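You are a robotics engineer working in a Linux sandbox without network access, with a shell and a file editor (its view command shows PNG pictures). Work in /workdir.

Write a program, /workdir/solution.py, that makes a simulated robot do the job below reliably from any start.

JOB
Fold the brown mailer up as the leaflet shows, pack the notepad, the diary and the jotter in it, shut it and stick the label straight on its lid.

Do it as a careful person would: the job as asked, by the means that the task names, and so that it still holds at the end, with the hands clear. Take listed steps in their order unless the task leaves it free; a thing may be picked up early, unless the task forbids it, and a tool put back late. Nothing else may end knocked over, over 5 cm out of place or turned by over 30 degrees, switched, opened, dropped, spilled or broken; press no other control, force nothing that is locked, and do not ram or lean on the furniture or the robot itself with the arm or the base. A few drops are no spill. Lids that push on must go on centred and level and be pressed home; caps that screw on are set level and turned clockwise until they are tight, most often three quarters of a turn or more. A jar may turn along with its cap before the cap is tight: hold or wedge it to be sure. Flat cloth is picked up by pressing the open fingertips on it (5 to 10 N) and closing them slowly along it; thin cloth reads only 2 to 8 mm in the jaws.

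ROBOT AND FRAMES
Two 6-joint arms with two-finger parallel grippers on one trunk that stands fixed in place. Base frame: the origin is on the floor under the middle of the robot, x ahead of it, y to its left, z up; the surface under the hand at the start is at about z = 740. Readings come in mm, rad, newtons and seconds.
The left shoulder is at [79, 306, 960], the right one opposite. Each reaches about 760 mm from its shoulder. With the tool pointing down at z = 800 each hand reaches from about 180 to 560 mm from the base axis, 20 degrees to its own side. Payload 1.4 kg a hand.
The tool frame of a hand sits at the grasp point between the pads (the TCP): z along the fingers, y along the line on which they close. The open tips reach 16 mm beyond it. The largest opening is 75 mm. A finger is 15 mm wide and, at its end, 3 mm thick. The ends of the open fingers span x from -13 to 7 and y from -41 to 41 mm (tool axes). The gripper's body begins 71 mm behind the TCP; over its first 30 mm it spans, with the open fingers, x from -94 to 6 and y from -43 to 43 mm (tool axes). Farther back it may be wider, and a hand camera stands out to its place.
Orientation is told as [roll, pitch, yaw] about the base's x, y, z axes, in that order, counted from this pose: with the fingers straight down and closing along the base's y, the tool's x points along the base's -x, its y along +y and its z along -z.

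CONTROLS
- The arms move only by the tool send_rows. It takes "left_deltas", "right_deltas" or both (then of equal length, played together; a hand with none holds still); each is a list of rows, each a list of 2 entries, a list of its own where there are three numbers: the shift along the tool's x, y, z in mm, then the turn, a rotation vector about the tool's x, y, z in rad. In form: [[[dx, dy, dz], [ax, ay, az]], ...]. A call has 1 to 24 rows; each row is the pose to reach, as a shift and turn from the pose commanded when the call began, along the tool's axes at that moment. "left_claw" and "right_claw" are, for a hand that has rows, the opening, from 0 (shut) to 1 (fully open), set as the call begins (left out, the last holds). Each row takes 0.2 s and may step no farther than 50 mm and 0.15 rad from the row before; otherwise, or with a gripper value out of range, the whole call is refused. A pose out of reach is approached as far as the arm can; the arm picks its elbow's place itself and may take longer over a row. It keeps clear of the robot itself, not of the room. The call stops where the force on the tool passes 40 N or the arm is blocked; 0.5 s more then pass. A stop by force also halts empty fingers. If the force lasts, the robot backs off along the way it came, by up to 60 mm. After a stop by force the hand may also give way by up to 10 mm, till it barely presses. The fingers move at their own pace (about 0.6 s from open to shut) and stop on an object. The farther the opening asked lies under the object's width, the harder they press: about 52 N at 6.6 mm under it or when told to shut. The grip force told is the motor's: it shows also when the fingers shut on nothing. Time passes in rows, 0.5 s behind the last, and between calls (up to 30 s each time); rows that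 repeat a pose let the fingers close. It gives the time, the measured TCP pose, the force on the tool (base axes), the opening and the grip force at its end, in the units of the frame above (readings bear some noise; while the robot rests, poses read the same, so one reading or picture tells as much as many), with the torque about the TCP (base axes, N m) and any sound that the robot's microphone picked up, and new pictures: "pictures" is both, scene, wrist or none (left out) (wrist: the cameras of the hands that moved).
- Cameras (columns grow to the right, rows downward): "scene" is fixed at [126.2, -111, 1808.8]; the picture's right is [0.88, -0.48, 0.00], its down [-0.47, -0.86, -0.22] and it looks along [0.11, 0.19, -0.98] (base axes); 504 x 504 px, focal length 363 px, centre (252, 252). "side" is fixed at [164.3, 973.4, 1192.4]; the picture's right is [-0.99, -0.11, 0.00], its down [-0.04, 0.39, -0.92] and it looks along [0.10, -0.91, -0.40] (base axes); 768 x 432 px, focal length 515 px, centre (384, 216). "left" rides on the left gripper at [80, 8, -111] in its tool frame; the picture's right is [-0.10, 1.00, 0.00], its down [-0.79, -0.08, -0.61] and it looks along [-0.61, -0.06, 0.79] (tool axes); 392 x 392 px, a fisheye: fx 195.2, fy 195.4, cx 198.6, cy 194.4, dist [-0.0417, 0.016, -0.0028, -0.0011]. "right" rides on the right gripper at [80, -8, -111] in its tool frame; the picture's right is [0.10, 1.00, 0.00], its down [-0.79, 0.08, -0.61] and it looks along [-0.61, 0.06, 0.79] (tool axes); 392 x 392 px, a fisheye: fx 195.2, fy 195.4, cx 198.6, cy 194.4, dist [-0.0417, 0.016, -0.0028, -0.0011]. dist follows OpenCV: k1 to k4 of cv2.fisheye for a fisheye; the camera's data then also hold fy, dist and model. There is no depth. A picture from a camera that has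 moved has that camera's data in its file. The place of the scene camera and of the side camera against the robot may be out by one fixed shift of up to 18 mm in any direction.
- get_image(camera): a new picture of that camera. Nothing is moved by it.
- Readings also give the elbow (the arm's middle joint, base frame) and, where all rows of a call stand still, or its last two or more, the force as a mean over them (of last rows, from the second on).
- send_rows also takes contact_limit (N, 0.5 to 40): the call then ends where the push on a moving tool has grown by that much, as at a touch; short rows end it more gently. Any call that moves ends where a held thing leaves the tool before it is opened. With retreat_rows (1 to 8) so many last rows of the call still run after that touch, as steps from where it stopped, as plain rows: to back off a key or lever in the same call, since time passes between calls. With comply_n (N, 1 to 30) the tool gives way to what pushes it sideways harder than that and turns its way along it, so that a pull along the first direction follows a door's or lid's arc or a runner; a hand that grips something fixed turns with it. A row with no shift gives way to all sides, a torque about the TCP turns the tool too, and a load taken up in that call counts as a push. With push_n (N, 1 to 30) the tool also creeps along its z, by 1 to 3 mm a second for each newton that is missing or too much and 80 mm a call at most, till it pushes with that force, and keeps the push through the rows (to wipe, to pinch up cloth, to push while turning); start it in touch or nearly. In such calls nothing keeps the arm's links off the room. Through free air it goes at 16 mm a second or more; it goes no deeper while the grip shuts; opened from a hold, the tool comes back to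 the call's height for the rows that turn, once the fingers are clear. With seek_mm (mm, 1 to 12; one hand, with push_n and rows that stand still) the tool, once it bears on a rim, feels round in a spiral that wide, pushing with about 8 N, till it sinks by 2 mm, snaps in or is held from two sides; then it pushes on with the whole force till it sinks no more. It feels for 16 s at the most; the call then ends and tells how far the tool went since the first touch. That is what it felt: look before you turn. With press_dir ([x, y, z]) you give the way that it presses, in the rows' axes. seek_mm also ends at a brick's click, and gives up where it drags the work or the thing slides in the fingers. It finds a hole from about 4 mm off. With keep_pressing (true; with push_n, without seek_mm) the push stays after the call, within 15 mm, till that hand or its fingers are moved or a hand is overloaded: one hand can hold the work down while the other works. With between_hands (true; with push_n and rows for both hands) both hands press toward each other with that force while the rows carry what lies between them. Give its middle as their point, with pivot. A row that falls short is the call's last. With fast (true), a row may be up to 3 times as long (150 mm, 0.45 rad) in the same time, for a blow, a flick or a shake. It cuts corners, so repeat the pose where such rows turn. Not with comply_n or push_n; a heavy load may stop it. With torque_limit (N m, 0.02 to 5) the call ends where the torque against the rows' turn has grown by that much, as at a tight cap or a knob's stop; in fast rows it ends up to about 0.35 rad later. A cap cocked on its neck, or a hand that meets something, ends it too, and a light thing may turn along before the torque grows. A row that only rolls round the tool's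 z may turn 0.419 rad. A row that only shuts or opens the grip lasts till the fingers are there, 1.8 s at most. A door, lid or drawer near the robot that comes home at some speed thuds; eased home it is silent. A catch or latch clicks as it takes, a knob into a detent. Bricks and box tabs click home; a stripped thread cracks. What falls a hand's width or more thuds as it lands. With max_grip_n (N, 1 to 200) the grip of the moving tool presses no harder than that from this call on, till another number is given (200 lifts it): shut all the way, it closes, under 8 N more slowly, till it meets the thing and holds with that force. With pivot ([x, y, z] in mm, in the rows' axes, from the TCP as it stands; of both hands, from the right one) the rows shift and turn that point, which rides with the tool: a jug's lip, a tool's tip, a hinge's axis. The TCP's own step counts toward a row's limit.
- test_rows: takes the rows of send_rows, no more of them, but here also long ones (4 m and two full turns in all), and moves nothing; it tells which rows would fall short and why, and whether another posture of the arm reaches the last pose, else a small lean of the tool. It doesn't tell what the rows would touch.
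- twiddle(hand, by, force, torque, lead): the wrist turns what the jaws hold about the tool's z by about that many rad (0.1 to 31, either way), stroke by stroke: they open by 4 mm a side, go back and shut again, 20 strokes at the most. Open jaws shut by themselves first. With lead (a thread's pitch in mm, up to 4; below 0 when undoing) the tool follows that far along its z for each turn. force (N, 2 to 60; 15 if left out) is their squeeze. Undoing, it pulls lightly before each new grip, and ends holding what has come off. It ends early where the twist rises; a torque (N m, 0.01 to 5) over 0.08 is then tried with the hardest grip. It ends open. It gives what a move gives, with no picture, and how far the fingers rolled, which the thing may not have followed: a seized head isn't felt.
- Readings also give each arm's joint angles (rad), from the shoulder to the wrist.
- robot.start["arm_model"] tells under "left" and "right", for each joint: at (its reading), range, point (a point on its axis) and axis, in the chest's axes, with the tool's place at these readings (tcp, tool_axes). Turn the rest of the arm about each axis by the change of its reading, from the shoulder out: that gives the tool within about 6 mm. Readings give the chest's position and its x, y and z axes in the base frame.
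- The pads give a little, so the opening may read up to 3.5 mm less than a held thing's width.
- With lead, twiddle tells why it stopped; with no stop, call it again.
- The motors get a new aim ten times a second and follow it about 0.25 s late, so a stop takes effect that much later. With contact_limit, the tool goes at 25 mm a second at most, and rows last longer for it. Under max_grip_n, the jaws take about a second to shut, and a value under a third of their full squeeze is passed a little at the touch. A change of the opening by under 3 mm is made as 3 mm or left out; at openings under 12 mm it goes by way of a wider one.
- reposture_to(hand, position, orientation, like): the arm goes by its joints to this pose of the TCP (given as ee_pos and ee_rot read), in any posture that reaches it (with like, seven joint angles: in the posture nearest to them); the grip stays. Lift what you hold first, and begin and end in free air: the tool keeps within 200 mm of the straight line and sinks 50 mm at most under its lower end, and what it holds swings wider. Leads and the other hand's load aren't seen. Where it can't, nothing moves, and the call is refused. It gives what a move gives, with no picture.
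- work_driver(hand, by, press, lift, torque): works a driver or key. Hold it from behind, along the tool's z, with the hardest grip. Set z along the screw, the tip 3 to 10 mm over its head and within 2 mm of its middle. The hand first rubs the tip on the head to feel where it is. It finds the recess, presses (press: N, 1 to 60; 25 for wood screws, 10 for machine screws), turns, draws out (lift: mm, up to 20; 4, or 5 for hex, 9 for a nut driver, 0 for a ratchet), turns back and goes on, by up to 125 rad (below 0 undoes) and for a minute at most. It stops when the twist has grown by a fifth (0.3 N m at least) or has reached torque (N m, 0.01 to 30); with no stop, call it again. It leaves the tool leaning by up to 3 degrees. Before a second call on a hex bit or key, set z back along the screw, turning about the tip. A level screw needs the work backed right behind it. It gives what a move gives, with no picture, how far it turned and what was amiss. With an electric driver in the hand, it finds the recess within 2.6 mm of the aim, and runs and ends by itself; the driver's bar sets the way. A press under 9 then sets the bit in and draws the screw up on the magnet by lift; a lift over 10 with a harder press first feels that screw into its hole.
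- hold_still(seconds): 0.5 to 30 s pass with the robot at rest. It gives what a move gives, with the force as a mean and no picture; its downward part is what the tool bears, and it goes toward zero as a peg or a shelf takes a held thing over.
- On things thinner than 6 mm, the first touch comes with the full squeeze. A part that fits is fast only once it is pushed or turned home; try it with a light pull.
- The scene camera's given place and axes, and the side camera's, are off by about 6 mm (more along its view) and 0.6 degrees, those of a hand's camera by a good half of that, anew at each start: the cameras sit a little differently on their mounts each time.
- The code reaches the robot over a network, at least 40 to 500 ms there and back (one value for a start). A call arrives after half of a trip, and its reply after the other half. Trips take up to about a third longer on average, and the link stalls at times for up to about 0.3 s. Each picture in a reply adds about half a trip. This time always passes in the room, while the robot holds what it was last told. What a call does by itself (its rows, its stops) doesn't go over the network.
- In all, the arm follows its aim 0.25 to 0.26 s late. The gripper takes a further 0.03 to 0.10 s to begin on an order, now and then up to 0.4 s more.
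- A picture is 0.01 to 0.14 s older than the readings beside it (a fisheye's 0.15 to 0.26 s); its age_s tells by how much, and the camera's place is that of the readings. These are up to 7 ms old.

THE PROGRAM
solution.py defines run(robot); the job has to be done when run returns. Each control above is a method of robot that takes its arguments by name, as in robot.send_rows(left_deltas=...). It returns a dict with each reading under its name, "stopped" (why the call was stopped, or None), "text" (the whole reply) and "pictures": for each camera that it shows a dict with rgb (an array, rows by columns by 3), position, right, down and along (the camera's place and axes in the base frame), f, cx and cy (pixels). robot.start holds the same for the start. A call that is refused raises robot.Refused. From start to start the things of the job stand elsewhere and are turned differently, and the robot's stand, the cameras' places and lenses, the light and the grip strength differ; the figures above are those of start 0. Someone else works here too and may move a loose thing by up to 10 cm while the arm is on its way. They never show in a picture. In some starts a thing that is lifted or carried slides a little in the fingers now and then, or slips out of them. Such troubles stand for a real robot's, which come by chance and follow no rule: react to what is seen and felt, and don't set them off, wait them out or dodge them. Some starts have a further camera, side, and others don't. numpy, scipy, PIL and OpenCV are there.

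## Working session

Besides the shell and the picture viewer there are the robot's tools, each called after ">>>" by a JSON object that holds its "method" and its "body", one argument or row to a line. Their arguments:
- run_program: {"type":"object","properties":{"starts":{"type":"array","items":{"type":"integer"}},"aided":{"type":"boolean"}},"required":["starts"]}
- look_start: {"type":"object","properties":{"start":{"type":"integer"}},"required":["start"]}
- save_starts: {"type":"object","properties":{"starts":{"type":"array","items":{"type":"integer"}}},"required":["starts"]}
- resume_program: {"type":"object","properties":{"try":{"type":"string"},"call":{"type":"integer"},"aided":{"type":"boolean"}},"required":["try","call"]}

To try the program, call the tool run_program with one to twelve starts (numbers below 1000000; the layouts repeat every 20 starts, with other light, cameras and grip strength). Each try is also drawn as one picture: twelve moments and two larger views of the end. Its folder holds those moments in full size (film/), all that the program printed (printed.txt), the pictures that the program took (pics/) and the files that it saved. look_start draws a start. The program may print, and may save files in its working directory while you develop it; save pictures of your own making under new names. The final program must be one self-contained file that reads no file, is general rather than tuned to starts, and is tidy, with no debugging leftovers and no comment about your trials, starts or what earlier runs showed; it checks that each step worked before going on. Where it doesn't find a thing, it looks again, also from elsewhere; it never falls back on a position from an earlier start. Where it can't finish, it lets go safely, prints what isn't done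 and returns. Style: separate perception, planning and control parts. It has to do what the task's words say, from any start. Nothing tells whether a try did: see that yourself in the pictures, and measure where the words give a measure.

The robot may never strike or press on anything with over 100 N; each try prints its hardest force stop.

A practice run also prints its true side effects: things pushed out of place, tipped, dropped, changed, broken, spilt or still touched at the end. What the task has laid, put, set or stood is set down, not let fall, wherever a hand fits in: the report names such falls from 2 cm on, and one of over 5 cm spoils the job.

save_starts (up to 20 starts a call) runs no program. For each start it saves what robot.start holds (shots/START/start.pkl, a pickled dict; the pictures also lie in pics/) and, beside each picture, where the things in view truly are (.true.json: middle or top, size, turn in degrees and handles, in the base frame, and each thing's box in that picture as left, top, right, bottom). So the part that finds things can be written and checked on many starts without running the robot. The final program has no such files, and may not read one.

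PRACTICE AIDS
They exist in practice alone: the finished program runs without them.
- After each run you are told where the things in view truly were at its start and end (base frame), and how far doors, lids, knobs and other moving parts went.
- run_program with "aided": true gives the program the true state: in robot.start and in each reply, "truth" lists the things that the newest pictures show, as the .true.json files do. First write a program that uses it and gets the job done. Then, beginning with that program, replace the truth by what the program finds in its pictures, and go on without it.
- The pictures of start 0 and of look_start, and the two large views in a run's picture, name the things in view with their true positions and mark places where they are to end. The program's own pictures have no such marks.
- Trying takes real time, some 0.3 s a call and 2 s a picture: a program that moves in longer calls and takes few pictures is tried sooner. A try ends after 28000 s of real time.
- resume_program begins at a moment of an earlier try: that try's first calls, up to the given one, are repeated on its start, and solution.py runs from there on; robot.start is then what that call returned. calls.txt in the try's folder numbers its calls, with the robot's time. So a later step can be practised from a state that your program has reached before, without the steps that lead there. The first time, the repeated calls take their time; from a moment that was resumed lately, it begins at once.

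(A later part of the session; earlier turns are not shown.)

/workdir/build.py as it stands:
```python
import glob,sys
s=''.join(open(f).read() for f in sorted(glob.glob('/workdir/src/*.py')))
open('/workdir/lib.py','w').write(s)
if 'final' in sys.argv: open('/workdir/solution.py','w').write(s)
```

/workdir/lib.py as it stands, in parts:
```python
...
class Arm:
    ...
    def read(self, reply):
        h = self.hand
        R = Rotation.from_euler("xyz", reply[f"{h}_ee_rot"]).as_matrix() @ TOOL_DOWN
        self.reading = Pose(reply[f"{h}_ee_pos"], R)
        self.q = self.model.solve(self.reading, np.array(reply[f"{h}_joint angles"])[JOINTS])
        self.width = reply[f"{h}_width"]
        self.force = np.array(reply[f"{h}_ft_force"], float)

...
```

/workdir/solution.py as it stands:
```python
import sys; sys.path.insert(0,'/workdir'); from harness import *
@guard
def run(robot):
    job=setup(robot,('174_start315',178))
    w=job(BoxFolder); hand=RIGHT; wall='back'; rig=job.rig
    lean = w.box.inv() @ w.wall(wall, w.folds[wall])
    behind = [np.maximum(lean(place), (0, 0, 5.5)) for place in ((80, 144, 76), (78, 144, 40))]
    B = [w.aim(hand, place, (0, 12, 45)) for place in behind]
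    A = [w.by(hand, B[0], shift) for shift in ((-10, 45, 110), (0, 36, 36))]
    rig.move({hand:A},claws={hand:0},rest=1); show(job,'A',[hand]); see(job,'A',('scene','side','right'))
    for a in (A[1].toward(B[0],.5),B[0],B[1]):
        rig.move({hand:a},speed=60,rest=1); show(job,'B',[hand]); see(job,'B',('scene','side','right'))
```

```bash
cd /workdir && grep -H "offset" runs/17[4]_*/log.txt runs/169_*/log.txt runs/157_*/log.txt runs/14[6-9]_*/log.txt 2>/dev/null| sed -E 's/runs.//; s/.log.txt//' | awk '{print $1,$NF}' | tr '\n' ' '; echo; head -12 runs/174_start314/log.txt | cut -c1-150; grep -n -A62 "^def find_label" lib.py
```

```text
174_start300: '2,2,1'] 174_start303: '2,0,1'] 174_start306: '-0,-1,1'] 174_start307: '-1,4,-1'] 174_start310: '1,0,-1'] 174_start311: '-1,2,1'] 174_start312: '1,1,3'] 174_start313: '1,2,1'] 174_start314: '-1,2,-2'] 174_start315: '0,0,1'] 174_start317: '0,0,1'] 174_start319: '0,0,2'] 169_start217: '-0,2,1'] 169_start234: '-1,1,1'] 169_start237: '1,3,-2'] 169_start257: '1,-0,1'] 169_start277: '-0,0,1'] 157_start103: '2,2,1'] 157_start106: '0,-1,1'] 157_start80: '2,1,1'] 157_start87: '0,2,-1'] 157_start90: '1,1,2'] 157_start91: '-1,0,2'] 157_start92: '-2,3,3'] 157_start93: '-1,0,4'] 157_start95: '2,1,-2'] 157_start97: '0,-1,1'] 157_start98: '1,1,2'] 157_start99: '0,1,2'] 146_start42: '1,2,-1'] 146_start49: '-0,1,-1'] 146_start51: '-1,2,5'] 146_start52: '1,2,0'] 146_start53: '0,2,1'] 146_start54: '-1,-1,1'] 146_start55: '1,1,1'] 146_start58: '-1,-0,2'] 146_start60: '-1,2,-2'] 146_start63: '1,2,1'] 146_start66: '1,1,1'] 146_start70: '3,0,-1'] 148_start61: '5,1,-3'] 148_start64: '-0,1,1'] 148_start65: '1,-0,-0'] 148_start67: '-0,0,2'] 148_start69: '-0,1,-0'] 148_start74: '1,2,1'] 148_start76: '2,1,3'] 148_start77: '1,2,1'] 148_start82: '1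,1,2'] 148_start83: '2,2,1'] 148_start86: '2,0,4'] 
== 0 survey @0
  offset [2. 2.] 0.1 errs ['1,-3,0', '-2,-2,1', '0,2,-0', '-1,2,-2']
  stations [335.  80.] [396. 140.] [400.  15.] [360.  15.]
== 1 make_room @41
  [44] slide_book notepad [292. 380.] 97 moved 0 err 1,-3,0
  [55] slide_book notepad [278. 487.] 92 moved 55 err 1,-4,0
  [58] slide_book jotter [540. 349.] 119 moved 1 err -0,1,0
  [68] slide_book jotter [514. 442.] 120 moved 3 err -2,1,1
  [71] slide_book diary [401. 365.] 112 moved 1 err -2,-3,1
  [82] slide_book diary [392. 454.] 112 moved 2 err -2,-2,0
== 2 place_blank @82
  [93] loc drag (339,81,6)    
770:def find_label(pictures):
771-    """The label's pose on its black feeder, x pointing away from the overhanging end; None if not seen."""
772-    step, half = 3.0, 40
773-    grid = table_grid(step, (60, 820), (-720, 20), TABLE_Z + FEEDER[2])
774-    weights = [steepness(p, grid) ** 4 * p.inside(p.project(grid)) for p in pictures]
775-    evidence = sum(w * p.at(paleness(p), grid) for p, w in zip(pictures, weights)) / (sum(weights) + 0.02)
776-    cells = np.stack(np.meshgrid(*[np.arange(-half, half + 1) * step] * 2, indexing="ij"), -1)
777-    best = (0.0, None)
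778-    for yaw in np.arange(-60, 60.1, 3.0):
779-        local = cells @ rz(yaw)[:2, :2]
780-        paper = (np.abs(local) < LABEL / 2).all(-1)
781-        black = (np.abs(local - (FEEDER_OFFSET, 0)) < FEEDER[:2] / 2).all(-1) & ~paper
782-        light, dark = (cv2.matchTemplate(evidence.astype(np.float32), (m / m.sum()).astype(np.float32), cv2.TM_CCORR)
783-                       for m in (paper, black))
784-        score = np.sqrt(light.clip(0) * (-dark).clip(0))
785-        i, j = np.unravel_index(score.argmax(), score.shape)
786-        if score[i, j] > best[0]:
787-            best = (score[i, j], Pose(grid[i + half, j + half], rz(yaw)))
788-    return best[1] if best[0] > 0.2 else None
789-
790-
791-def fit_label(picture, pose, on_feeder=False):
792-    """The label's pose in this pose's plane at which the paleness drops most sharply at its rim, and that drop.
793-
794-    Off its feeder, what is dark at the rim is a finger that hides it.
795-    """
796-    points, normals = outline_samples(rectangle(LABEL), 2.0)
797-    unprinted = cv2.morphologyEx(paleness(picture).astype(np.float32), cv2.MORPH_CLOSE, np.ones((7, 7), np.uint8))
798-    fingers = ((unprinted < -0.3) & (not on_feeder)).astype(np.float32)
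799-
800-    def drop(x, band, unknown=0.5):
801-        rings = laid(pose @ nudge(x), points + band * vec(-1, -0.5, 0.5, 1)[:, None, None] * normals)
802-        steps, hidden = vec(0.5, 0.5, -0.5, -0.5) @ picture.at(unprinted, rings), picture.at(fingers, rings).max(0)
803-        return np.mean(steps + hidden * (unknown - steps)) - np.sum((x[2:5] / 30) ** 2)
804-
805-    x = max((vec(a, b, 0, 0, 0, yaw) for a, b, yaw in product(range(-16, 17, 8), repeat=3)), key=lambda y: drop(y, 8.0))
806-    for band in (8.0, 8.0, 4.0, 4.0, 2.0, 2.0):
807-        simplex = x + np.vstack([np.zeros(6), np.eye(6) * band / 2])
808-        x = minimize(lambda y: -drop(y, band), x, method="Nelder-Mead",
809-                     options={"initial_simplex": simplex, "xatol": 0.05, "fatol": 1e-4}).x
810-    return pose @ Pose((x[0], x[1], 0), rz(x[5])), drop(x, 4.0, 0.0)
811-
812-
813-class FreeTable:
814-    """How far each place is from the table's edge and from anything but the blank and the books."""
815-
816-    STEP = 4.0
817-
818-    def __init__(self, pictures, outlines):
819-        grid = table_grid(self.STEP)
820-        self.origin = grid[0, 0, :2]
821-        free = (sum(p.at(p.table, grid) * (steepness(p, grid) > 0.3) for p in pictures) > 0.9).astype(np.uint8)
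822-        for outline in outlines:
823-            cv2.fillPoly(free, [self._cells(outline)[:, ::-1].astype(np.int32)], 1)
824-        free = cv2.morphologyEx(np.pad(free, 4), cv2.MORPH_CLOSE, np.ones((7, 7), np.uint8))
825-        self.distance = self.STEP * (ndimage.distance_transform_edt(free) - ndimage.distance_transform_edt(1 - free))[4:-4, 4:-4]
826-
827-    def _cells(self, points):
828-        return np.round((points[..., :2] - self.origin) / self.STEP).astype(int)
829-
830-    def room(self, points):
831-        cells = np.clip(self._cells(points), 0, np.array(self.distance.shape) - 1)
832-        return self.distance[cells[..., 0], cells[..., 1]]
```

```bash
cd /workdir && python3 build.py && python3 build.py final && wc -l solution.py && python3 -c "import ast,sys; ast.parse(open('solution.py').read()); print('ok')" && grep -n "open(\|pickle\|truth\|harness\|sys.path\|import " solution.py | head -30; awk 'length>120' solution.py | wc -l; awk 'length>128' solution.py
```

```text
2633 solution.py
ok
7:import re
8:from contextlib import suppress
9:from itertools import chain, product
11:import cv2
12:import numpy as np
13:from scipy import ndimage, sparse
14:from scipy.optimize import least_squares, minimize
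15:from scipy.sparse.csgraph import dijkstra
16:from scipy.spatial.transform import Rotation
42
                                   "jotter": (warm < -0.25) & (yellow > np.interp(picture.light, (120, 170), (0.3, 0.16)))}[book]
        self.distance = self.STEP * (ndimage.distance_transform_edt(free) - ndimage.distance_transform_edt(1 - free))[4:-4, 4:-4]
        rig.move(self.braced(hand, [self.aim(hand, start, turn, -push * out - 3.5 * up, OUTER_PAD) for push in (5, 5, preload)]),
                                  frame=self.wall("front", 100 * s, tilt * (1 - s))) for s in (0.4, 0.7, 1.0)]}, speed=80, rest=1)
            self.aim(hand, (-8, 75, 32), upright, (0, 2, -3), finger), self.aim(hand, (-8, 76, 25), upright, (0, 2, -2), finger)],
            above, down = self.left_way([self.aim(LEFT, spot + (0, 0, z), turn) for z in (45, 0)] for turn in self.HOLDING_TURNS)
```

```bash
cd /workdir && cat build.py && sed -n 1,60p solution.py
```

```text
import glob,sys
s=''.join(open(f).read() for f in sorted(glob.glob('/workdir/src/*.py')))
open('/workdir/lib.py','w').write(s)
if 'final' in sys.argv: open('/workdir/solution.py','w').write(s)
"""Fold a roll-end mailer, pack three books into it, shut it and label it.

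Lengths are in mm and angles in degrees unless a name says otherwise.  The
mailer's frame has its origin under the middle of the floor panel, u toward
the lid, v to the left and z up.
"""
import re
from contextlib import suppress
from itertools import chain, product

import cv2
import numpy as np
from scipy import ndimage, sparse
from scipy.optimize import least_squares, minimize
from scipy.sparse.csgraph import dijkstra
from scipy.spatial.transform import Rotation

# =============================================================================
# Geometry
# =============================================================================

TABLE_Z = 740.0
HANDS = LEFT, RIGHT = "left", "right"
SIDE = {"left": 1, "right": -1}
OTHER = {"left": "right", "right": "left"}
TOOL_DOWN = np.diag([-1.0, 1.0, -1.0])


def vec(*a):
    return np.array(a, float)


def unit(v):
    return np.asarray(v, float) / np.linalg.norm(v)


def rot(w):
    """Rotation matrix of a rotation vector (rad)."""
    x, y, z = w
    angle = (x * x + y * y + z * z) ** 0.5
    if angle < 1e-12:
        return np.eye(3)
    k = np.array([[0, -z, y], [z, 0, -x], [-y, x, 0]]) / angle
    return np.eye(3) + np.sin(angle) * k + (1 - np.cos(angle)) * (k @ k)


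def rotvec(matrix):
    return Rotation.from_matrix(matrix).as_rotvec()


def rx(deg):
    return rot((np.radians(deg), 0, 0))


def ry(deg):
    return rot((0, np.radians(deg), 0))


def rz(deg):
    return rot((0, 0, np.radians(deg)))
```

```bash
cd /workdir && cp solution.py final_176.py && cp -r src src_bak_176
```

```text
(no output)
```

>>> {"method": "run_program", "body": {
  "starts": [404,409,415,418,401,402,405,408,412,416,417,406],
  "aided": false
}}

```text
start 404: the program ran to its end; ended at 935 s after 586 calls; force stops 2, the hardest at 40 N; side effects: none; picture: runs/176_start404/film.png
truly, at the start (base frame, mm): brown mailer middle [401.0, 107.0, 741.0], turned -95.0 degrees; notepad middle [380.0, 444.0, 748.0], turned 79.0 degrees; brown mailer inside top [405.0, 107.0, 743.0], turned -95.0 degrees; diary middle [557.0, 352.0, 748.0], turned 38.0 degrees; jotter middle [635.0, 451.0, 748.0], turned 5.0 degrees; label middle [559.0, -234.0, 815.0], turned -109.0 degrees; brown mailer right front ear middle [304.0, -16.0, 741.0], turned to -0.0 degrees (shut 90.0, open 0.0); brown mailer left front ear middle [326.0, 245.0, 741.0], turned to -0.0 degrees (shut 90.0, open 0.0); brown mailer left inner wall middle [418.0, 308.0, 741.0], turned to 0.0 degrees (shut 90.0, open 0.0); brown mailer left wall top middle [416.0, 276.0, 741.0], turned to 0.0 degrees (shut 90.0, open 0.0); brown mailer left outer wall middle [413.0, 244.0, 741.0], turned to 0.0 degrees (shut 90.0, open 0.0); brown mailer right outer wall middle [390.0, -30.0, 741.0], turned to 0.0 degrees (shut 90.0, open 0.0); brown mailer front wall middle [314.0, 115.0, 741.0], turned to 0.0 degrees (shut 90.0, open 0.0); brown mailer right wall top middle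 [387.0, -62.0, 741.0], turned to 0.0 degrees (shut 90.0, open 0.0); brown mailer right inner wall middle [384.0, -94.0, 741.0], turned to 0.0 degrees (shut 90.0, open 0.0); brown mailer left back ear middle [499.0, 230.0, 741.0], turned to 0.0 degrees (shut 90.0, open 0.0)
truly, at the end (base frame, mm): brown mailer middle [356.0, -2.0, 741.0], turned -90.0 degrees; notepad middle [356.0, -1.0, 751.0], turned -91.0 degrees; brown mailer inside top [360.0, -2.0, 743.0], turned -90.0 degrees; diary middle [350.0, -4.0, 767.0], turned -90.0 degrees; jotter middle [351.0, -6.0, 783.0], turned -90.0 degrees; label middle [359.0, -26.0, 799.0], turned -90.0 degrees; brown mailer lid middle [357.0, -2.0, 797.0], turned to 91.0 degrees (shut 90.0, open 0.0); brown mailer right wall top middle [356.0, -107.0, 799.0], turned to 92.2 degrees (shut 90.0, open 0.0); brown mailer back wall middle [415.0, -2.0, 771.0], turned to 91.3 degrees (shut 90.0, open 0.0); brown mailer right lid wing middle [356.0, -94.0, 776.0], turned to 103.2 degrees (shut 90.0, open 0.0); brown mailer left wall top middle [356.0, 103.0, 800.0], turned to 90.0 degrees (shut 90.0, open 0.0); brown mailer right inner wall middle [356.0, -103.0, 771.0], turned to 87.0 degrees (shut 90.0, open 0.0); brown mailer tuck flap middle [300.0, -2.0, 769.0], turned to 88.5 degrees (shut 90.0, open 0.0); brown mailer right back ear middle [388.0, -107.0, 769.0], turned to 89.5 degrees (shut 90.0, open 0.0); brown mailer front wall middle [297.0, -2.0, 770.0], turned to 89.2 degrees (shut 90.0, open 0.0); brown mailer left lid wing middle [356.0, 90.0, 776.0], turned to 102.4 degrees (shut 90.0, open 0.0)
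truly, parts that move: brown mailer right front ear turns from 90 (shut) to 0 (open) degrees: -0 at the start, -78.9 to 167.1 on the way, 89.5 at the end; brown mailer left front ear turns from 90 (shut) to 0 (open) degrees: -0 at the start, -78.9 to 165.8 on the way, 89.5 at the end; brown mailer left inner wall turns from 90 (shut) to 0 (open) degrees: 0 at the start, 0 to 108.3 on the way, 89.3 at the end; brown mailer left wall top turns from 90 (shut) to 0 (open) degrees: 0 at the start, 0 to 98.3 on the way, 90 at the end; brown mailer left outer wall turns from 90 (shut) to 0 (open) degrees: 0 at the start, 0 to 90.5 on the way, 89.5 at the end; brown mailer right outer wall turns from 90 (shut) to 0 (open) degrees: 0 at the start, 0 to 90.5 on the way, 89.5 at the end; brown mailer front wall turns from 90 (shut) to 0 (open) degrees: 0 at the start, 0 to 162.1 on the way, 89.2 at the end; brown mailer right wall top turns from 90 (shut) to 0 (open) degrees: 0 at the start, 0 to 98.8 on the way, 92.2 at the end
The mailer is folded, packed, shut and labelled.

start 409: the program ran to its end; ended at 839 s after 543 calls; force stops 0; side effects: none; picture: runs/176_start409/film.png
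truly, at the start (base frame, mm): brown mailer middle [421.0, -20.0, 741.0], turned -69.0 degrees; notepad middle [482.0, 272.0, 748.0], turned -30.0 degrees; brown mailer inside top [425.0, -19.0, 743.0], turned -69.0 degrees; diary middle [471.0, 402.0, 748.0], turned 72.0 degrees; jotter middle [633.0, 285.0, 748.0], turned 145.0 degrees; label middle [440.0, -356.0, 815.0], turned -63.0 degrees; brown mailer front wall middle [339.0, -52.0, 741.0], turned to 0.0 degrees (shut 90.0, open 0.0); brown mailer right front ear middle [388.0, -174.0, 741.0], turned to -0.0 degrees (shut 90.0, open 0.0); brown mailer right outer wall middle [471.0, -148.0, 741.0], turned to -0.0 degrees (shut 90.0, open 0.0); brown mailer left front ear middle [292.0, 70.0, 741.0], turned to -0.0 degrees (shut 90.0, open 0.0); brown mailer right wall top middle [483.0, -178.0, 741.0], turned to 0.0 degrees (shut 90.0, open 0.0); brown mailer right inner wall middle [495.0, -208.0, 741.0], turned to 0.0 degrees (shut 90.0, open 0.0); brown mailer left outer wall middle [371.0, 108.0, 741.0], turned to -0.0 degrees (shut 90.0, open 0.0); brown mailer back wall middle [503.0, 12.0, 741.0], turned to -0.0 degrees (shut 90.0, open 0.0); brown mailer right back ear middle [550.0, -111.0, 741.0], turned to 0.0 degrees (shut 90.0, open 0.0); brown mailer left wall top middle [359.0, 138.0, 741.0], turned to 0.0 degrees (shut 90.0, open 0.0)
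truly, at the end (base frame, mm): brown mailer middle [431.0, -6.0, 741.0], turned -91.0 degrees; notepad middle [433.0, -6.0, 751.0], turned -90.0 degrees; brown mailer inside top [435.0, -6.0, 743.0], turned -91.0 degrees; diary middle [427.0, -10.0, 767.0], turned -90.0 degrees; jotter middle [428.0, -10.0, 783.0], turned 90.0 degrees; label middle [432.0, -28.0, 799.0], turned -91.0 degrees; brown mailer lid middle [432.0, -6.0, 797.0], turned to 91.3 degrees (shut 90.0, open 0.0); brown mailer right wall top middle [430.0, -112.0, 800.0], turned to 89.3 degrees (shut 90.0, open 0.0); brown mailer back wall middle [490.0, -7.0, 771.0], turned to 91.0 degrees (shut 90.0, open 0.0); brown mailer left wall top middle [432.0, 99.0, 799.0], turned to 90.8 degrees (shut 90.0, open 0.0); brown mailer right lid wing middle [430.0, -99.0, 776.0], turned to 103.2 degrees (shut 90.0, open 0.0); brown mailer tuck flap middle [375.0, -6.0, 769.0], turned to 88.2 degrees (shut 90.0, open 0.0); brown mailer front wall middle [372.0, -6.0, 770.0], turned to 89.4 degrees (shut 90.0, open 0.0); brown mailer right inner wall middle [430.0, -108.0, 771.0], turned to 89.9 degrees (shut 90.0, open 0.0); brown mailer left lid wing middle [432.0, 86.0, 776.0], turned to 102.3 degrees (shut 90.0, open 0.0); brown mailer right back ear middle [462.0, -112.0, 769.0], turned to 89.5 degrees (shut 90.0, open 0.0)
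truly, parts that move: brown mailer front wall turns from 90 (shut) to 0 (open) degrees: 0 at the start, 0 to 161.9 on the way, 89.4 at the end; brown mailer right front ear turns from 90 (shut) to 0 (open) degrees: -0 at the start, -78.8 to 172 on the way, 89.5 at the end; brown mailer right outer wall turns from 90 (shut) to 0 (open) degrees: -0 at the start, -0 to 90.5 on the way, 89.5 at the end; brown mailer left front ear turns from 90 (shut) to 0 (open) degrees: -0 at the start, -78.8 to 163.8 on the way, 89.5 at the end; brown mailer right wall top turns from 90 (shut) to 0 (open) degrees: 0 at the start, 0 to 98 on the way, 89.3 at the end; brown mailer right inner wall turns from 90 (shut) to 0 (open) degrees: 0 at the start, 0 to 110.7 on the way, 89.9 at the end; brown mailer left outer wall turns from 90 (shut) to 0 (open) degrees: -0 at the start, -0 to 90.5 on the way, 89.5 at the end; brown mailer back wall turns from 90 (shut) to 0 (open) degrees: -0 at the start, -0 to 92.3 on the way, 91 at the end
The mailer is folded, packed, shut and labelled.

start 415: the program ran to its end; ended at 996 s after 550 calls; force stops 0; side effects: none; picture: runs/176_start415/film.png
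truly, at the start (base frame, mm): brown mailer middle [322.0, -11.0, 741.0], turned -82.0 degrees; notepad middle [342.0, 322.0, 748.0], turned -13.0 degrees; brown mailer inside top [326.0, -10.0, 743.0], turned -82.0 degrees; diary middle [472.0, 390.0, 748.0], turned 6.0 degrees; jotter middle [472.0, 270.0, 748.0], turned -127.0 degrees; label middle [506.0, -268.0, 815.0], turned -88.0 degrees; brown mailer front wall middle [235.0, -23.0, 741.0], turned to 0.0 degrees (shut 90.0, open 0.0); brown mailer right front ear middle [254.0, -153.0, 741.0], turned to -0.0 degrees (shut 90.0, open 0.0); brown mailer right outer wall middle [341.0, -147.0, 741.0], turned to 0.0 degrees (shut 90.0, open 0.0); brown mailer back wall middle [410.0, 1.0, 741.0], turned to -0.0 degrees (shut 90.0, open 0.0); brown mailer left front ear middle [219.0, 107.0, 741.0], turned to -0.0 degrees (shut 90.0, open 0.0); brown mailer right wall top middle [345.0, -179.0, 741.0], turned to 0.0 degrees (shut 90.0, open 0.0); brown mailer left outer wall middle [304.0, 125.0, 741.0], turned to 0.0 degrees (shut 90.0, open 0.0); brown mailer right back ear middle [426.0, -129.0, 741.0], turned to 0.0 degrees (shut 90.0, open 0.0); brown mailer right inner wall middle [350.0, -211.0, 741.0], turned to 0.0 degrees (shut 90.0, open 0.0); brown mailer left inner wall middle [295.0, 189.0, 741.0], turned to 0.0 degrees (shut 90.0, open 0.0)
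truly, at the end (base frame, mm): brown mailer middle [343.0, -10.0, 741.0], turned -91.0 degrees; notepad middle [342.0, -13.0, 751.0], turned -91.0 degrees; brown mailer inside top [347.0, -10.0, 743.0], turned -91.0 degrees; diary middle [338.0, -16.0, 767.0], turned -91.0 degrees; jotter middle [338.0, -15.0, 783.0], turned 89.0 degrees; label middle [345.0, -31.0, 799.0], turned -91.0 degrees; brown mailer lid middle [343.0, -10.0, 797.0], turned to 91.0 degrees (shut 90.0, open 0.0); brown mailer right wall top middle [341.0, -116.0, 800.0], turned to 89.1 degrees (shut 90.0, open 0.0); brown mailer back wall middle [401.0, -12.0, 771.0], turned to 91.3 degrees (shut 90.0, open 0.0); brown mailer left wall top middle [345.0, 95.0, 799.0], turned to 90.7 degrees (shut 90.0, open 0.0); brown mailer right lid wing middle [341.0, -102.0, 776.0], turned to 103.3 degrees (shut 90.0, open 0.0); brown mailer tuck flap middle [286.0, -9.0, 769.0], turned to 88.6 degrees (shut 90.0, open 0.0); brown mailer front wall middle [283.0, -9.0, 770.0], turned to 89.1 degrees (shut 90.0, open 0.0); brown mailer left lid wing middle [345.0, 82.0, 776.0], turned to 102.8 degrees (shut 90.0, open 0.0); brown mailer right inner wall middle [341.0, -112.0, 771.0], turned to 90.1 degrees (shut 90.0, open 0.0); brown mailer right back ear middle [373.0, -116.0, 769.0], turned to 89.5 degrees (shut 90.0, open 0.0)
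truly, parts that move: brown mailer front wall turns from 90 (shut) to 0 (open) degrees: 0 at the start, 0 to 162 on the way, 89.1 at the end; brown mailer right front ear turns from 90 (shut) to 0 (open) degrees: -0 at the start, -78.8 to 172 on the way, 89.5 at the end; brown mailer right outer wall turns from 90 (shut) to 0 (open) degrees: 0 at the start, 0 to 90.5 on the way, 89.5 at the end; brown mailer back wall turns from 90 (shut) to 0 (open) degrees: -0 at the start, -0 to 92.3 on the way, 91.3 at the end; brown mailer left front ear turns from 90 (shut) to 0 (open) degrees: -0 at the start, -78.8 to 171.7 on the way, 89.5 at the end; brown mailer right wall top turns from 90 (shut) to 0 (open) degrees: 0 at the start, 0 to 98.2 on the way, 89.1 at the end; brown mailer left outer wall turns from 90 (shut) to 0 (open) degrees: 0 at the start, 0 to 90.5 on the way, 89.5 at the end; brown mailer right back ear turns from 90 (shut) to 0 (open) degrees: 0 at the start, 0 to 171.3 on the way, 89.5 at the end
The mailer is folded, packed, shut and labelled.

start 418: the program ran to its end; ended at 784 s after 537 calls; force stops 0; side effects: none; picture: runs/176_start418/film.png
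truly, at the start (base frame, mm): brown mailer middle [407.0, -66.0, 741.0], turned -60.0 degrees; notepad middle [336.0, 329.0, 748.0], turned -76.0 degrees; brown mailer inside top [410.0, -64.0, 743.0], turned -60.0 degrees; diary middle [506.0, 238.0, 748.0], turned -119.0 degrees; jotter middle [491.0, 373.0, 748.0], turned 60.0 degrees; label middle [604.0, -322.0, 815.0], turned -59.0 degrees; brown mailer front wall middle [331.0, -109.0, 741.0], turned to 0.0 degrees (shut 90.0, open 0.0); brown mailer left front ear middle [267.0, 5.0, 741.0], turned to -0.0 degrees (shut 90.0, open 0.0); brown mailer right front ear middle [397.0, -223.0, 741.0], turned to -0.0 degrees (shut 90.0, open 0.0); brown mailer left outer wall middle [339.0, 54.0, 741.0], turned to 0.0 degrees (shut 90.0, open 0.0); brown mailer right outer wall middle [475.0, -185.0, 741.0], turned to 0.0 degrees (shut 90.0, open 0.0); brown mailer back wall middle [483.0, -22.0, 741.0], turned to -0.0 degrees (shut 90.0, open 0.0); brown mailer left wall top middle [323.0, 82.0, 741.0], turned to 0.0 degrees (shut 90.0, open 0.0); brown mailer right wall top middle [491.0, -213.0, 741.0], turned to 0.0 degrees (shut 90.0, open 0.0); brown mailer left inner wall middle [307.0, 109.0, 741.0], turned to 0.0 degrees (shut 90.0, open 0.0); brown mailer right inner wall middle [507.0, -241.0, 741.0], turned to 0.0 degrees (shut 90.0, open 0.0)
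truly, at the end (base frame, mm): brown mailer middle [362.0, -1.0, 741.0], turned -91.0 degrees; notepad middle [360.0, 1.0, 751.0], turned -91.0 degrees; brown mailer inside top [366.0, -1.0, 743.0], turned -91.0 degrees; diary middle [358.0, -2.0, 767.0], turned 89.0 degrees; jotter middle [359.0, -2.0, 783.0], turned -92.0 degrees; label middle [365.0, -23.0, 799.0], turned -90.0 degrees; brown mailer lid middle [362.0, -1.0, 797.0], turned to 91.0 degrees (shut 90.0, open 0.0); brown mailer right wall top middle [360.0, -107.0, 799.0], turned to 92.0 degrees (shut 90.0, open 0.0); brown mailer back wall middle [420.0, -2.0, 771.0], turned to 91.3 degrees (shut 90.0, open 0.0); brown mailer left wall top middle [364.0, 104.0, 799.0], turned to 90.5 degrees (shut 90.0, open 0.0); brown mailer right lid wing middle [360.0, -93.0, 776.0], turned to 103.2 degrees (shut 90.0, open 0.0); brown mailer right back ear middle [393.0, -107.0, 769.0], turned to 89.5 degrees (shut 90.0, open 0.0); brown mailer right inner wall middle [360.0, -103.0, 771.0], turned to 87.3 degrees (shut 90.0, open 0.0); brown mailer tuck flap middle [306.0, 0.0, 769.0], turned to 88.5 degrees (shut 90.0, open 0.0); brown mailer front wall middle [303.0, 0.0, 770.0], turned to 89.2 degrees (shut 90.0, open 0.0); brown mailer left lid wing middle [363.0, 91.0, 776.0], turned to 102.0 degrees (shut 90.0, open 0.0)
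truly, parts that move: brown mailer front wall turns from 90 (shut) to 0 (open) degrees: 0 at the start, 0 to 161.8 on the way, 89.2 at the end; brown mailer left front ear turns from 90 (shut) to 0 (open) degrees: -0 at the start, -78.8 to 167.3 on the way, 89.5 at the end; brown mailer right front ear turns from 90 (shut) to 0 (open) degrees: -0 at the start, -78.8 to 171.5 on the way, 89.5 at the end; brown mailer left outer wall turns from 90 (shut) to 0 (open) degrees: 0 at the start, 0 to 90.5 on the way, 89.5 at the end; brown mailer right outer wall turns from 90 (shut) to 0 (open) degrees: 0 at the start, 0 to 90.5 on the way, 89.5 at the end; brown mailer back wall turns from 90 (shut) to 0 (open) degrees: -0 at the start, -0 to 92.2 on the way, 91.3 at the end; brown mailer left wall top turns from 90 (shut) to 0 (open) degrees: 0 at the start, 0 to 98.5 on the way, 90.5 at the end; brown mailer right wall top turns from 90 (shut) to 0 (open) degrees: 0 at the start, 0 to 98.2 on the way, 92 at the end
The mailer is folded, packed, shut and labelled.

start 401: the program ran to its end; ended at 825 s after 592 calls; force stops 0; side effects: none; picture: runs/176_start401/film.png
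truly, at the start (base frame, mm): brown mailer middle [372.0, -110.0, 741.0], turned -75.0 degrees; notepad middle [590.0, 138.0, 748.0], turned 18.0 degrees; brown mailer inside top [376.0, -109.0, 743.0], turned -75.0 degrees; diary middle [588.0, 274.0, 748.0], turned 36.0 degrees; jotter middle [435.0, 228.0, 748.0], turned 89.0 degrees; label middle [449.0, -439.0, 815.0], turned -111.0 degrees; brown mailer front wall middle [287.0, -132.0, 741.0], turned to 0.0 degrees (shut 90.0, open 0.0); brown mailer right front ear middle [321.0, -259.0, 741.0], turned to -0.0 degrees (shut 90.0, open 0.0); brown mailer right outer wall middle [407.0, -243.0, 741.0], turned to 0.0 degrees (shut 90.0, open 0.0); brown mailer left front ear middle [255.0, -5.0, 741.0], turned to -0.0 degrees (shut 90.0, open 0.0); brown mailer right wall top middle [415.0, -275.0, 741.0], turned to 0.0 degrees (shut 90.0, open 0.0); brown mailer back wall middle [458.0, -88.0, 741.0], turned to -0.0 degrees (shut 90.0, open 0.0); brown mailer left outer wall middle [338.0, 23.0, 741.0], turned to 0.0 degrees (shut 90.0, open 0.0); brown mailer right inner wall middle [423.0, -306.0, 741.0], turned to 0.0 degrees (shut 90.0, open 0.0); brown mailer right back ear middle [489.0, -215.0, 741.0], turned to 0.0 degrees (shut 90.0, open 0.0); brown mailer left wall top middle [329.0, 54.0, 741.0], turned to 0.0 degrees (shut 90.0, open 0.0)
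truly, at the end (base frame, mm): brown mailer middle [368.0, -7.0, 741.0], turned -93.0 degrees; notepad middle [367.0, -8.0, 751.0], turned -93.0 degrees; brown mailer inside top [372.0, -7.0, 743.0], turned -93.0 degrees; diary middle [363.0, -9.0, 767.0], turned -93.0 degrees; jotter middle [363.0, -8.0, 783.0], turned 87.0 degrees; label middle [370.0, -30.0, 799.0], turned -92.0 degrees; brown mailer lid middle [369.0, -7.0, 797.0], turned to 91.1 degrees (shut 90.0, open 0.0); brown mailer right wall top middle [363.0, -112.0, 800.0], turned to 90.1 degrees (shut 90.0, open 0.0); brown mailer back wall middle [427.0, -10.0, 771.0], turned to 91.2 degrees (shut 90.0, open 0.0); brown mailer left wall top middle [373.0, 98.0, 799.0], turned to 91.3 degrees (shut 90.0, open 0.0); brown mailer right lid wing middle [364.0, -99.0, 776.0], turned to 103.2 degrees (shut 90.0, open 0.0); brown mailer tuck flap middle [312.0, -4.0, 769.0], turned to 88.4 degrees (shut 90.0, open 0.0); brown mailer front wall middle [309.0, -4.0, 770.0], turned to 89.2 degrees (shut 90.0, open 0.0); brown mailer right inner wall middle [363.0, -108.0, 771.0], turned to 89.2 degrees (shut 90.0, open 0.0); brown mailer right back ear middle [396.0, -114.0, 769.0], turned to 89.5 degrees (shut 90.0, open 0.0); brown mailer left lid wing middle [373.0, 85.0, 776.0], turned to 101.9 degrees (shut 90.0, open 0.0)
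truly, parts that move: brown mailer front wall turns from 90 (shut) to 0 (open) degrees: 0 at the start, 0 to 161.8 on the way, 89.2 at the end; brown mailer right front ear turns from 90 (shut) to 0 (open) degrees: -0 at the start, -78.9 to 172 on the way, 89.5 at the end; brown mailer right outer wall turns from 90 (shut) to 0 (open) degrees: 0 at the start, 0 to 90.5 on the way, 89.5 at the end; brown mailer left front ear turns from 90 (shut) to 0 (open) degrees: -0 at the start, -78.9 to 160.5 on the way, 89.5 at the end; brown mailer right wall top turns from 90 (shut) to 0 (open) degrees: 0 at the start, 0 to 98 on the way, 90.1 at the end; brown mailer back wall turns from 90 (shut) to 0 (open) degrees: -0 at the start, -0 to 92.3 on the way, 91.2 at the end; brown mailer left outer wall turns from 90 (shut) to 0 (open) degrees: 0 at the start, 0 to 90.5 on the way, 89.5 at the end; brown mailer right inner wall turns from 90 (shut) to 0 (open) degrees: 0 at the start, 0 to 111.2 on the way, 89.2 at the end
The mailer is folded, packed, shut and labelled.

start 402: the program ran to its end; ended at 789 s after 553 calls; force stops 0; side effects: none; picture: runs/176_start402/film.png
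truly, at the start (base frame, mm): brown mailer middle [403.0, 29.0, 741.0], turned -122.0 degrees; notepad middle [375.0, 424.0, 748.0], turned -41.0 degrees; brown mailer inside top [406.0, 27.0, 743.0], turned -122.0 degrees; diary middle [430.0, 302.0, 748.0], turned 110.0 degrees; jotter middle [638.0, 253.0, 748.0], turned -19.0 degrees; label middle [423.0, -355.0, 815.0], turned -111.0 degrees; label feeder middle [459.0, -369.0, 777.0], turned -111.0 degrees; brown mailer left front ear middle [400.0, 186.0, 741.0], turned to -0.0 degrees (shut 90.0, open 0.0); brown mailer left wall top middle [494.0, 172.0, 741.0], turned to 0.0 degrees (shut 90.0, open 0.0); brown mailer left inner wall middle [511.0, 199.0, 741.0], turned to 0.0 degrees (shut 90.0, open 0.0); brown mailer left outer wall middle [477.0, 145.0, 741.0], turned to -0.0 degrees (shut 90.0, open 0.0); brown mailer front wall middle [329.0, 76.0, 741.0], turned to 0.0 degrees (shut 90.0, open 0.0); brown mailer right inner wall middle [295.0, -141.0, 741.0], turned to 0.0 degrees (shut 90.0, open 0.0); brown mailer left back ear middle [546.0, 93.0, 741.0], turned to 0.0 degrees (shut 90.0, open 0.0); brown mailer right wall top middle [312.0, -114.0, 741.0], turned to 0.0 degrees (shut 90.0, open 0.0); brown mailer right back ear middle [406.0, -128.0, 741.0], turned to 0.0 degrees (shut 90.0, open 0.0)
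truly, at the end (base frame, mm): brown mailer middle [355.0, -10.0, 741.0], turned -95.0 degrees; notepad middle [356.0, -9.0, 751.0], turned -95.0 degrees; brown mailer inside top [359.0, -10.0, 743.0], turned -95.0 degrees; diary middle [350.0, -10.0, 767.0], turned 85.0 degrees; jotter middle [352.0, -12.0, 783.0], turned -95.0 degrees; label middle [357.0, -33.0, 799.0], turned -95.0 degrees; brown mailer lid middle [356.0, -10.0, 797.0], turned to 91.1 degrees (shut 90.0, open 0.0); brown mailer right wall top middle [346.0, -114.0, 799.0], turned to 90.8 degrees (shut 90.0, open 0.0); brown mailer back wall middle [414.0, -15.0, 771.0], turned to 91.2 degrees (shut 90.0, open 0.0); brown mailer left wall top middle [365.0, 95.0, 800.0], turned to 90.3 degrees (shut 90.0, open 0.0); brown mailer right lid wing middle [347.0, -101.0, 776.0], turned to 103.2 degrees (shut 90.0, open 0.0); brown mailer tuck flap middle [299.0, -4.0, 769.0], turned to 88.5 degrees (shut 90.0, open 0.0); brown mailer right inner wall middle [346.0, -111.0, 771.0], turned to 88.5 degrees (shut 90.0, open 0.0); brown mailer front wall middle [296.0, -4.0, 770.0], turned to 89.2 degrees (shut 90.0, open 0.0); brown mailer right back ear middle [378.0, -117.0, 769.0], turned to 89.5 degrees (shut 90.0, open 0.0); brown mailer left lid wing middle [364.0, 83.0, 776.0], turned to 102.0 degrees (shut 90.0, open 0.0)
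truly, parts that move: brown mailer left front ear turns from 90 (shut) to 0 (open) degrees: -0 at the start, -78.8 to 164.1 on the way, 89.5 at the end; brown mailer left wall top turns from 90 (shut) to 0 (open) degrees: 0 at the start, 0 to 98 on the way, 90.3 at the end; brown mailer left inner wall turns from 90 (shut) to 0 (open) degrees: 0 at the start, 0 to 108.3 on the way, 88.9 at the end; brown mailer left outer wall turns from 90 (shut) to 0 (open) degrees: -0 at the start, -0 to 90.5 on the way, 89.5 at the end; brown mailer front wall turns from 90 (shut) to 0 (open) degrees: 0 at the start, 0 to 161.9 on the way, 89.2 at the end; brown mailer right inner wall turns from 90 (shut) to 0 (open) degrees: 0 at the start, 0 to 111.5 on the way, 88.5 at the end; brown mailer left back ear turns from 90 (shut) to 0 (open) degrees: 0 at the start, 0 to 170.7 on the way, 89.5 at the end; brown mailer right wall top turns from 90 (shut) to 0 (open) degrees: 0 at the start, 0 to 98.1 on the way, 90.8 at the end
The mailer is folded, packed, shut and labelled.

start 405: the program ran to its end; ended at 751 s after 478 calls; force stops 0; side effects: none; picture: runs/176_start405/film.png
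truly, at the start (base frame, mm): brown mailer middle [333.0, 7.0, 741.0], turned -97.0 degrees; notepad middle [252.0, 469.0, 748.0], turned 24.0 degrees; brown mailer inside top [337.0, 6.0, 743.0], turned -97.0 degrees; diary middle [395.0, 364.0, 748.0], turned 93.0 degrees; jotter middle [486.0, 336.0, 748.0], turned -78.0 degrees; label middle [294.0, -288.0, 815.0], turned -113.0 degrees; brown mailer front wall middle [245.0, 17.0, 741.0], turned to 0.0 degrees (shut 90.0, open 0.0); brown mailer right front ear middle [231.0, -113.0, 741.0], turned to -0.0 degrees (shut 90.0, open 0.0); brown mailer right outer wall middle [317.0, -130.0, 741.0], turned to -0.0 degrees (shut 90.0, open 0.0); brown mailer right wall top middle [313.0, -162.0, 741.0], turned to -0.0 degrees (shut 90.0, open 0.0); brown mailer back wall middle [420.0, -4.0, 742.0], turned to 0.0 degrees (shut 90.0, open 0.0); brown mailer left front ear middle [262.0, 147.0, 741.0], turned to -0.0 degrees (shut 90.0, open 0.0); brown mailer right back ear middle [403.0, -134.0, 742.0], turned to -0.0 degrees (shut 90.0, open 0.0); brown mailer right inner wall middle [309.0, -194.0, 741.0], turned to -0.0 degrees (shut 90.0, open 0.0); brown mailer left inner wall middle [356.0, 207.0, 741.0], turned to -0.0 degrees (shut 90.0, open 0.0); brown mailer left outer wall middle [349.0, 143.0, 741.0], turned to -0.0 degrees (shut 90.0, open 0.0)
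truly, at the end (base frame, mm): brown mailer middle [361.0, 0.0, 741.0], turned -89.0 degrees; notepad middle [360.0, -1.0, 751.0], turned -89.0 degrees; brown mailer inside top [365.0, 0.0, 743.0], turned -89.0 degrees; diary middle [360.0, -1.0, 767.0], turned 91.0 degrees; jotter middle [359.0, -2.0, 783.0], turned -89.0 degrees; label middle [364.0, -20.0, 799.0], turned -89.0 degrees; brown mailer lid middle [362.0, 0.0, 797.0], turned to 91.1 degrees (shut 90.0, open 0.0); brown mailer back wall middle [420.0, 0.0, 771.0], turned to 91.2 degrees (shut 90.0, open 0.0); brown mailer right wall top middle [362.0, -106.0, 800.0], turned to 87.3 degrees (shut 90.0, open 0.0); brown mailer left wall top middle [360.0, 105.0, 800.0], turned to 87.7 degrees (shut 90.0, open 0.0); brown mailer right lid wing middle [362.0, -92.0, 776.0], turned to 103.2 degrees (shut 90.0, open 0.0); brown mailer tuck flap middle [305.0, -1.0, 769.0], turned to 88.5 degrees (shut 90.0, open 0.0); brown mailer right inner wall middle [362.0, -102.0, 771.0], turned to 92.0 degrees (shut 90.0, open 0.0); brown mailer front wall middle [302.0, -1.0, 770.0], turned to 89.2 degrees (shut 90.0, open 0.0); brown mailer right back ear middle [395.0, -105.0, 769.0], turned to 89.5 degrees (shut 90.0, open 0.0); brown mailer left lid wing middle [360.0, 92.0, 776.0], turned to 102.1 degrees (shut 90.0, open 0.0)
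truly, parts that move: brown mailer front wall turns from 90 (shut) to 0 (open) degrees: 0 at the start, 0 to 161.9 on the way, 89.2 at the end; brown mailer right front ear turns from 90 (shut) to 0 (open) degrees: -0 at the start, -78.9 to 172 on the way, 89.5 at the end; brown mailer right outer wall turns from 90 (shut) to 0 (open) degrees: -0 at the start, -0 to 90.5 on the way, 89.5 at the end; brown mailer right wall top turns from 90 (shut) to 0 (open) degrees: -0 at the start, -0 to 98.2 on the way, 87.3 at the end; brown mailer back wall turns from 90 (shut) to 0 (open) degrees: 0 at the start, 0 to 92.3 on the way, 91.2 at the end; brown mailer left front ear turns from 90 (shut) to 0 (open) degrees: -0 at the start, -78.9 to 164 on the way, 89.5 at the end; brown mailer right back ear turns from 90 (shut) to 0 (open) degrees: -0 at the start, -0 to 172 on the way, 89.5 at the end; brown mailer right inner wall turns from 90 (shut) to 0 (open) degrees: -0 at the start, -0 to 111.8 on the way, 92 at the end
The mailer is folded, packed, shut and labelled.

start 408: the program ran to its end; ended at 786 s after 547 calls; force stops 0; side effects: none; picture: runs/176_start408/film.png
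truly, at the start (base frame, mm): brown mailer middle [422.0, -48.0, 741.0], turned -117.0 degrees; notepad middle [329.0, 241.0, 748.0], turned -89.0 degrees; brown mailer inside top [426.0, -49.0, 743.0], turned -117.0 degrees; diary middle [505.0, 324.0, 748.0], turned 72.0 degrees; jotter middle [629.0, 169.0, 748.0], turned 8.0 degrees; label middle [554.0, -349.0, 815.0], turned -94.0 degrees; brown mailer right front ear middle [286.0, -125.0, 741.0], turned to -0.0 degrees (shut 90.0, open 0.0); brown mailer right outer wall middle [360.0, -170.0, 741.0], turned to -0.0 degrees (shut 90.0, open 0.0); brown mailer right wall top middle [345.0, -199.0, 741.0], turned to 0.0 degrees (shut 90.0, open 0.0); brown mailer right inner wall middle [331.0, -227.0, 741.0], turned to 0.0 degrees (shut 90.0, open 0.0); brown mailer front wall middle [344.0, -8.0, 741.0], turned to 0.0 degrees (shut 90.0, open 0.0); brown mailer right back ear middle [440.0, -204.0, 741.0], turned to 0.0 degrees (shut 90.0, open 0.0); brown mailer back wall middle [501.0, -87.0, 741.0], turned to -0.0 degrees (shut 90.0, open 0.0); brown mailer left front ear middle [404.0, 108.0, 741.0], turned to -0.0 degrees (shut 90.0, open 0.0); brown mailer right lid wing middle [525.0, -233.0, 741.0], turned to 0.0 degrees (shut 90.0, open 0.0); brown mailer left outer wall middle [484.0, 75.0, 741.0], turned to -0.0 degrees (shut 90.0, open 0.0)
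truly, at the end (base frame, mm): brown mailer middle [347.0, -6.0, 741.0], turned -92.0 degrees; notepad middle [346.0, -4.0, 751.0], turned -92.0 degrees; brown mailer inside top [351.0, -6.0, 743.0], turned -92.0 degrees; diary middle [342.0, -5.0, 767.0], turned 88.0 degrees; jotter middle [345.0, -11.0, 783.0], turned -92.0 degrees; label middle [350.0, -30.0, 799.0], turned -91.0 degrees; brown mailer lid middle [347.0, -6.0, 797.0], turned to 91.1 degrees (shut 90.0, open 0.0); brown mailer back wall middle [405.0, -8.0, 771.0], turned to 91.2 degrees (shut 90.0, open 0.0); brown mailer right wall top middle [343.0, -111.0, 800.0], turned to 90.2 degrees (shut 90.0, open 0.0); brown mailer left wall top middle [350.0, 99.0, 799.0], turned to 91.1 degrees (shut 90.0, open 0.0); brown mailer right lid wing middle [343.0, -98.0, 776.0], turned to 103.2 degrees (shut 90.0, open 0.0); brown mailer tuck flap middle [290.0, -4.0, 769.0], turned to 88.5 degrees (shut 90.0, open 0.0); brown mailer right inner wall middle [343.0, -108.0, 771.0], turned to 89.1 degrees (shut 90.0, open 0.0); brown mailer front wall middle [287.0, -4.0, 770.0], turned to 89.2 degrees (shut 90.0, open 0.0); brown mailer right back ear middle [375.0, -112.0, 769.0], turned to 89.5 degrees (shut 90.0, open 0.0); brown mailer left lid wing middle [350.0, 86.0, 776.0], turned to 101.9 degrees (shut 90.0, open 0.0)
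truly, parts that move: brown mailer right front ear turns from 90 (shut) to 0 (open) degrees: -0 at the start, -78.9 to 167 on the way, 89.5 at the end; brown mailer right outer wall turns from 90 (shut) to 0 (open) degrees: -0 at the start, -0 to 90.5 on the way, 89.5 at the end; brown mailer right wall top turns from 90 (shut) to 0 (open) degrees: 0 at the start, 0 to 98.9 on the way, 90.2 at the end; brown mailer right inner wall turns from 90 (shut) to 0 (open) degrees: 0 at the start, 0 to 111.1 on the way, 89.1 at the end; brown mailer front wall turns from 90 (shut) to 0 (open) degrees: 0 at the start, 0 to 162.1 on the way, 89.2 at the end; brown mailer right back ear turns from 90 (shut) to 0 (open) degrees: 0 at the start, 0 to 171.8 on the way, 89.5 at the end; brown mailer back wall turns from 90 (shut) to 0 (open) degrees: -0 at the start, -0 to 92.3 on the way, 91.2 at the end; brown mailer left front ear turns from 90 (shut) to 0 (open) degrees: -0 at the start, -78.9 to 162.8 on the way, 89.5 at the end
The mailer is folded, packed, shut and labelled.

start 412: the program ran to its end; ended at 843 s after 583 calls; force stops 0; side effects: none; picture: runs/176_start412/film.png
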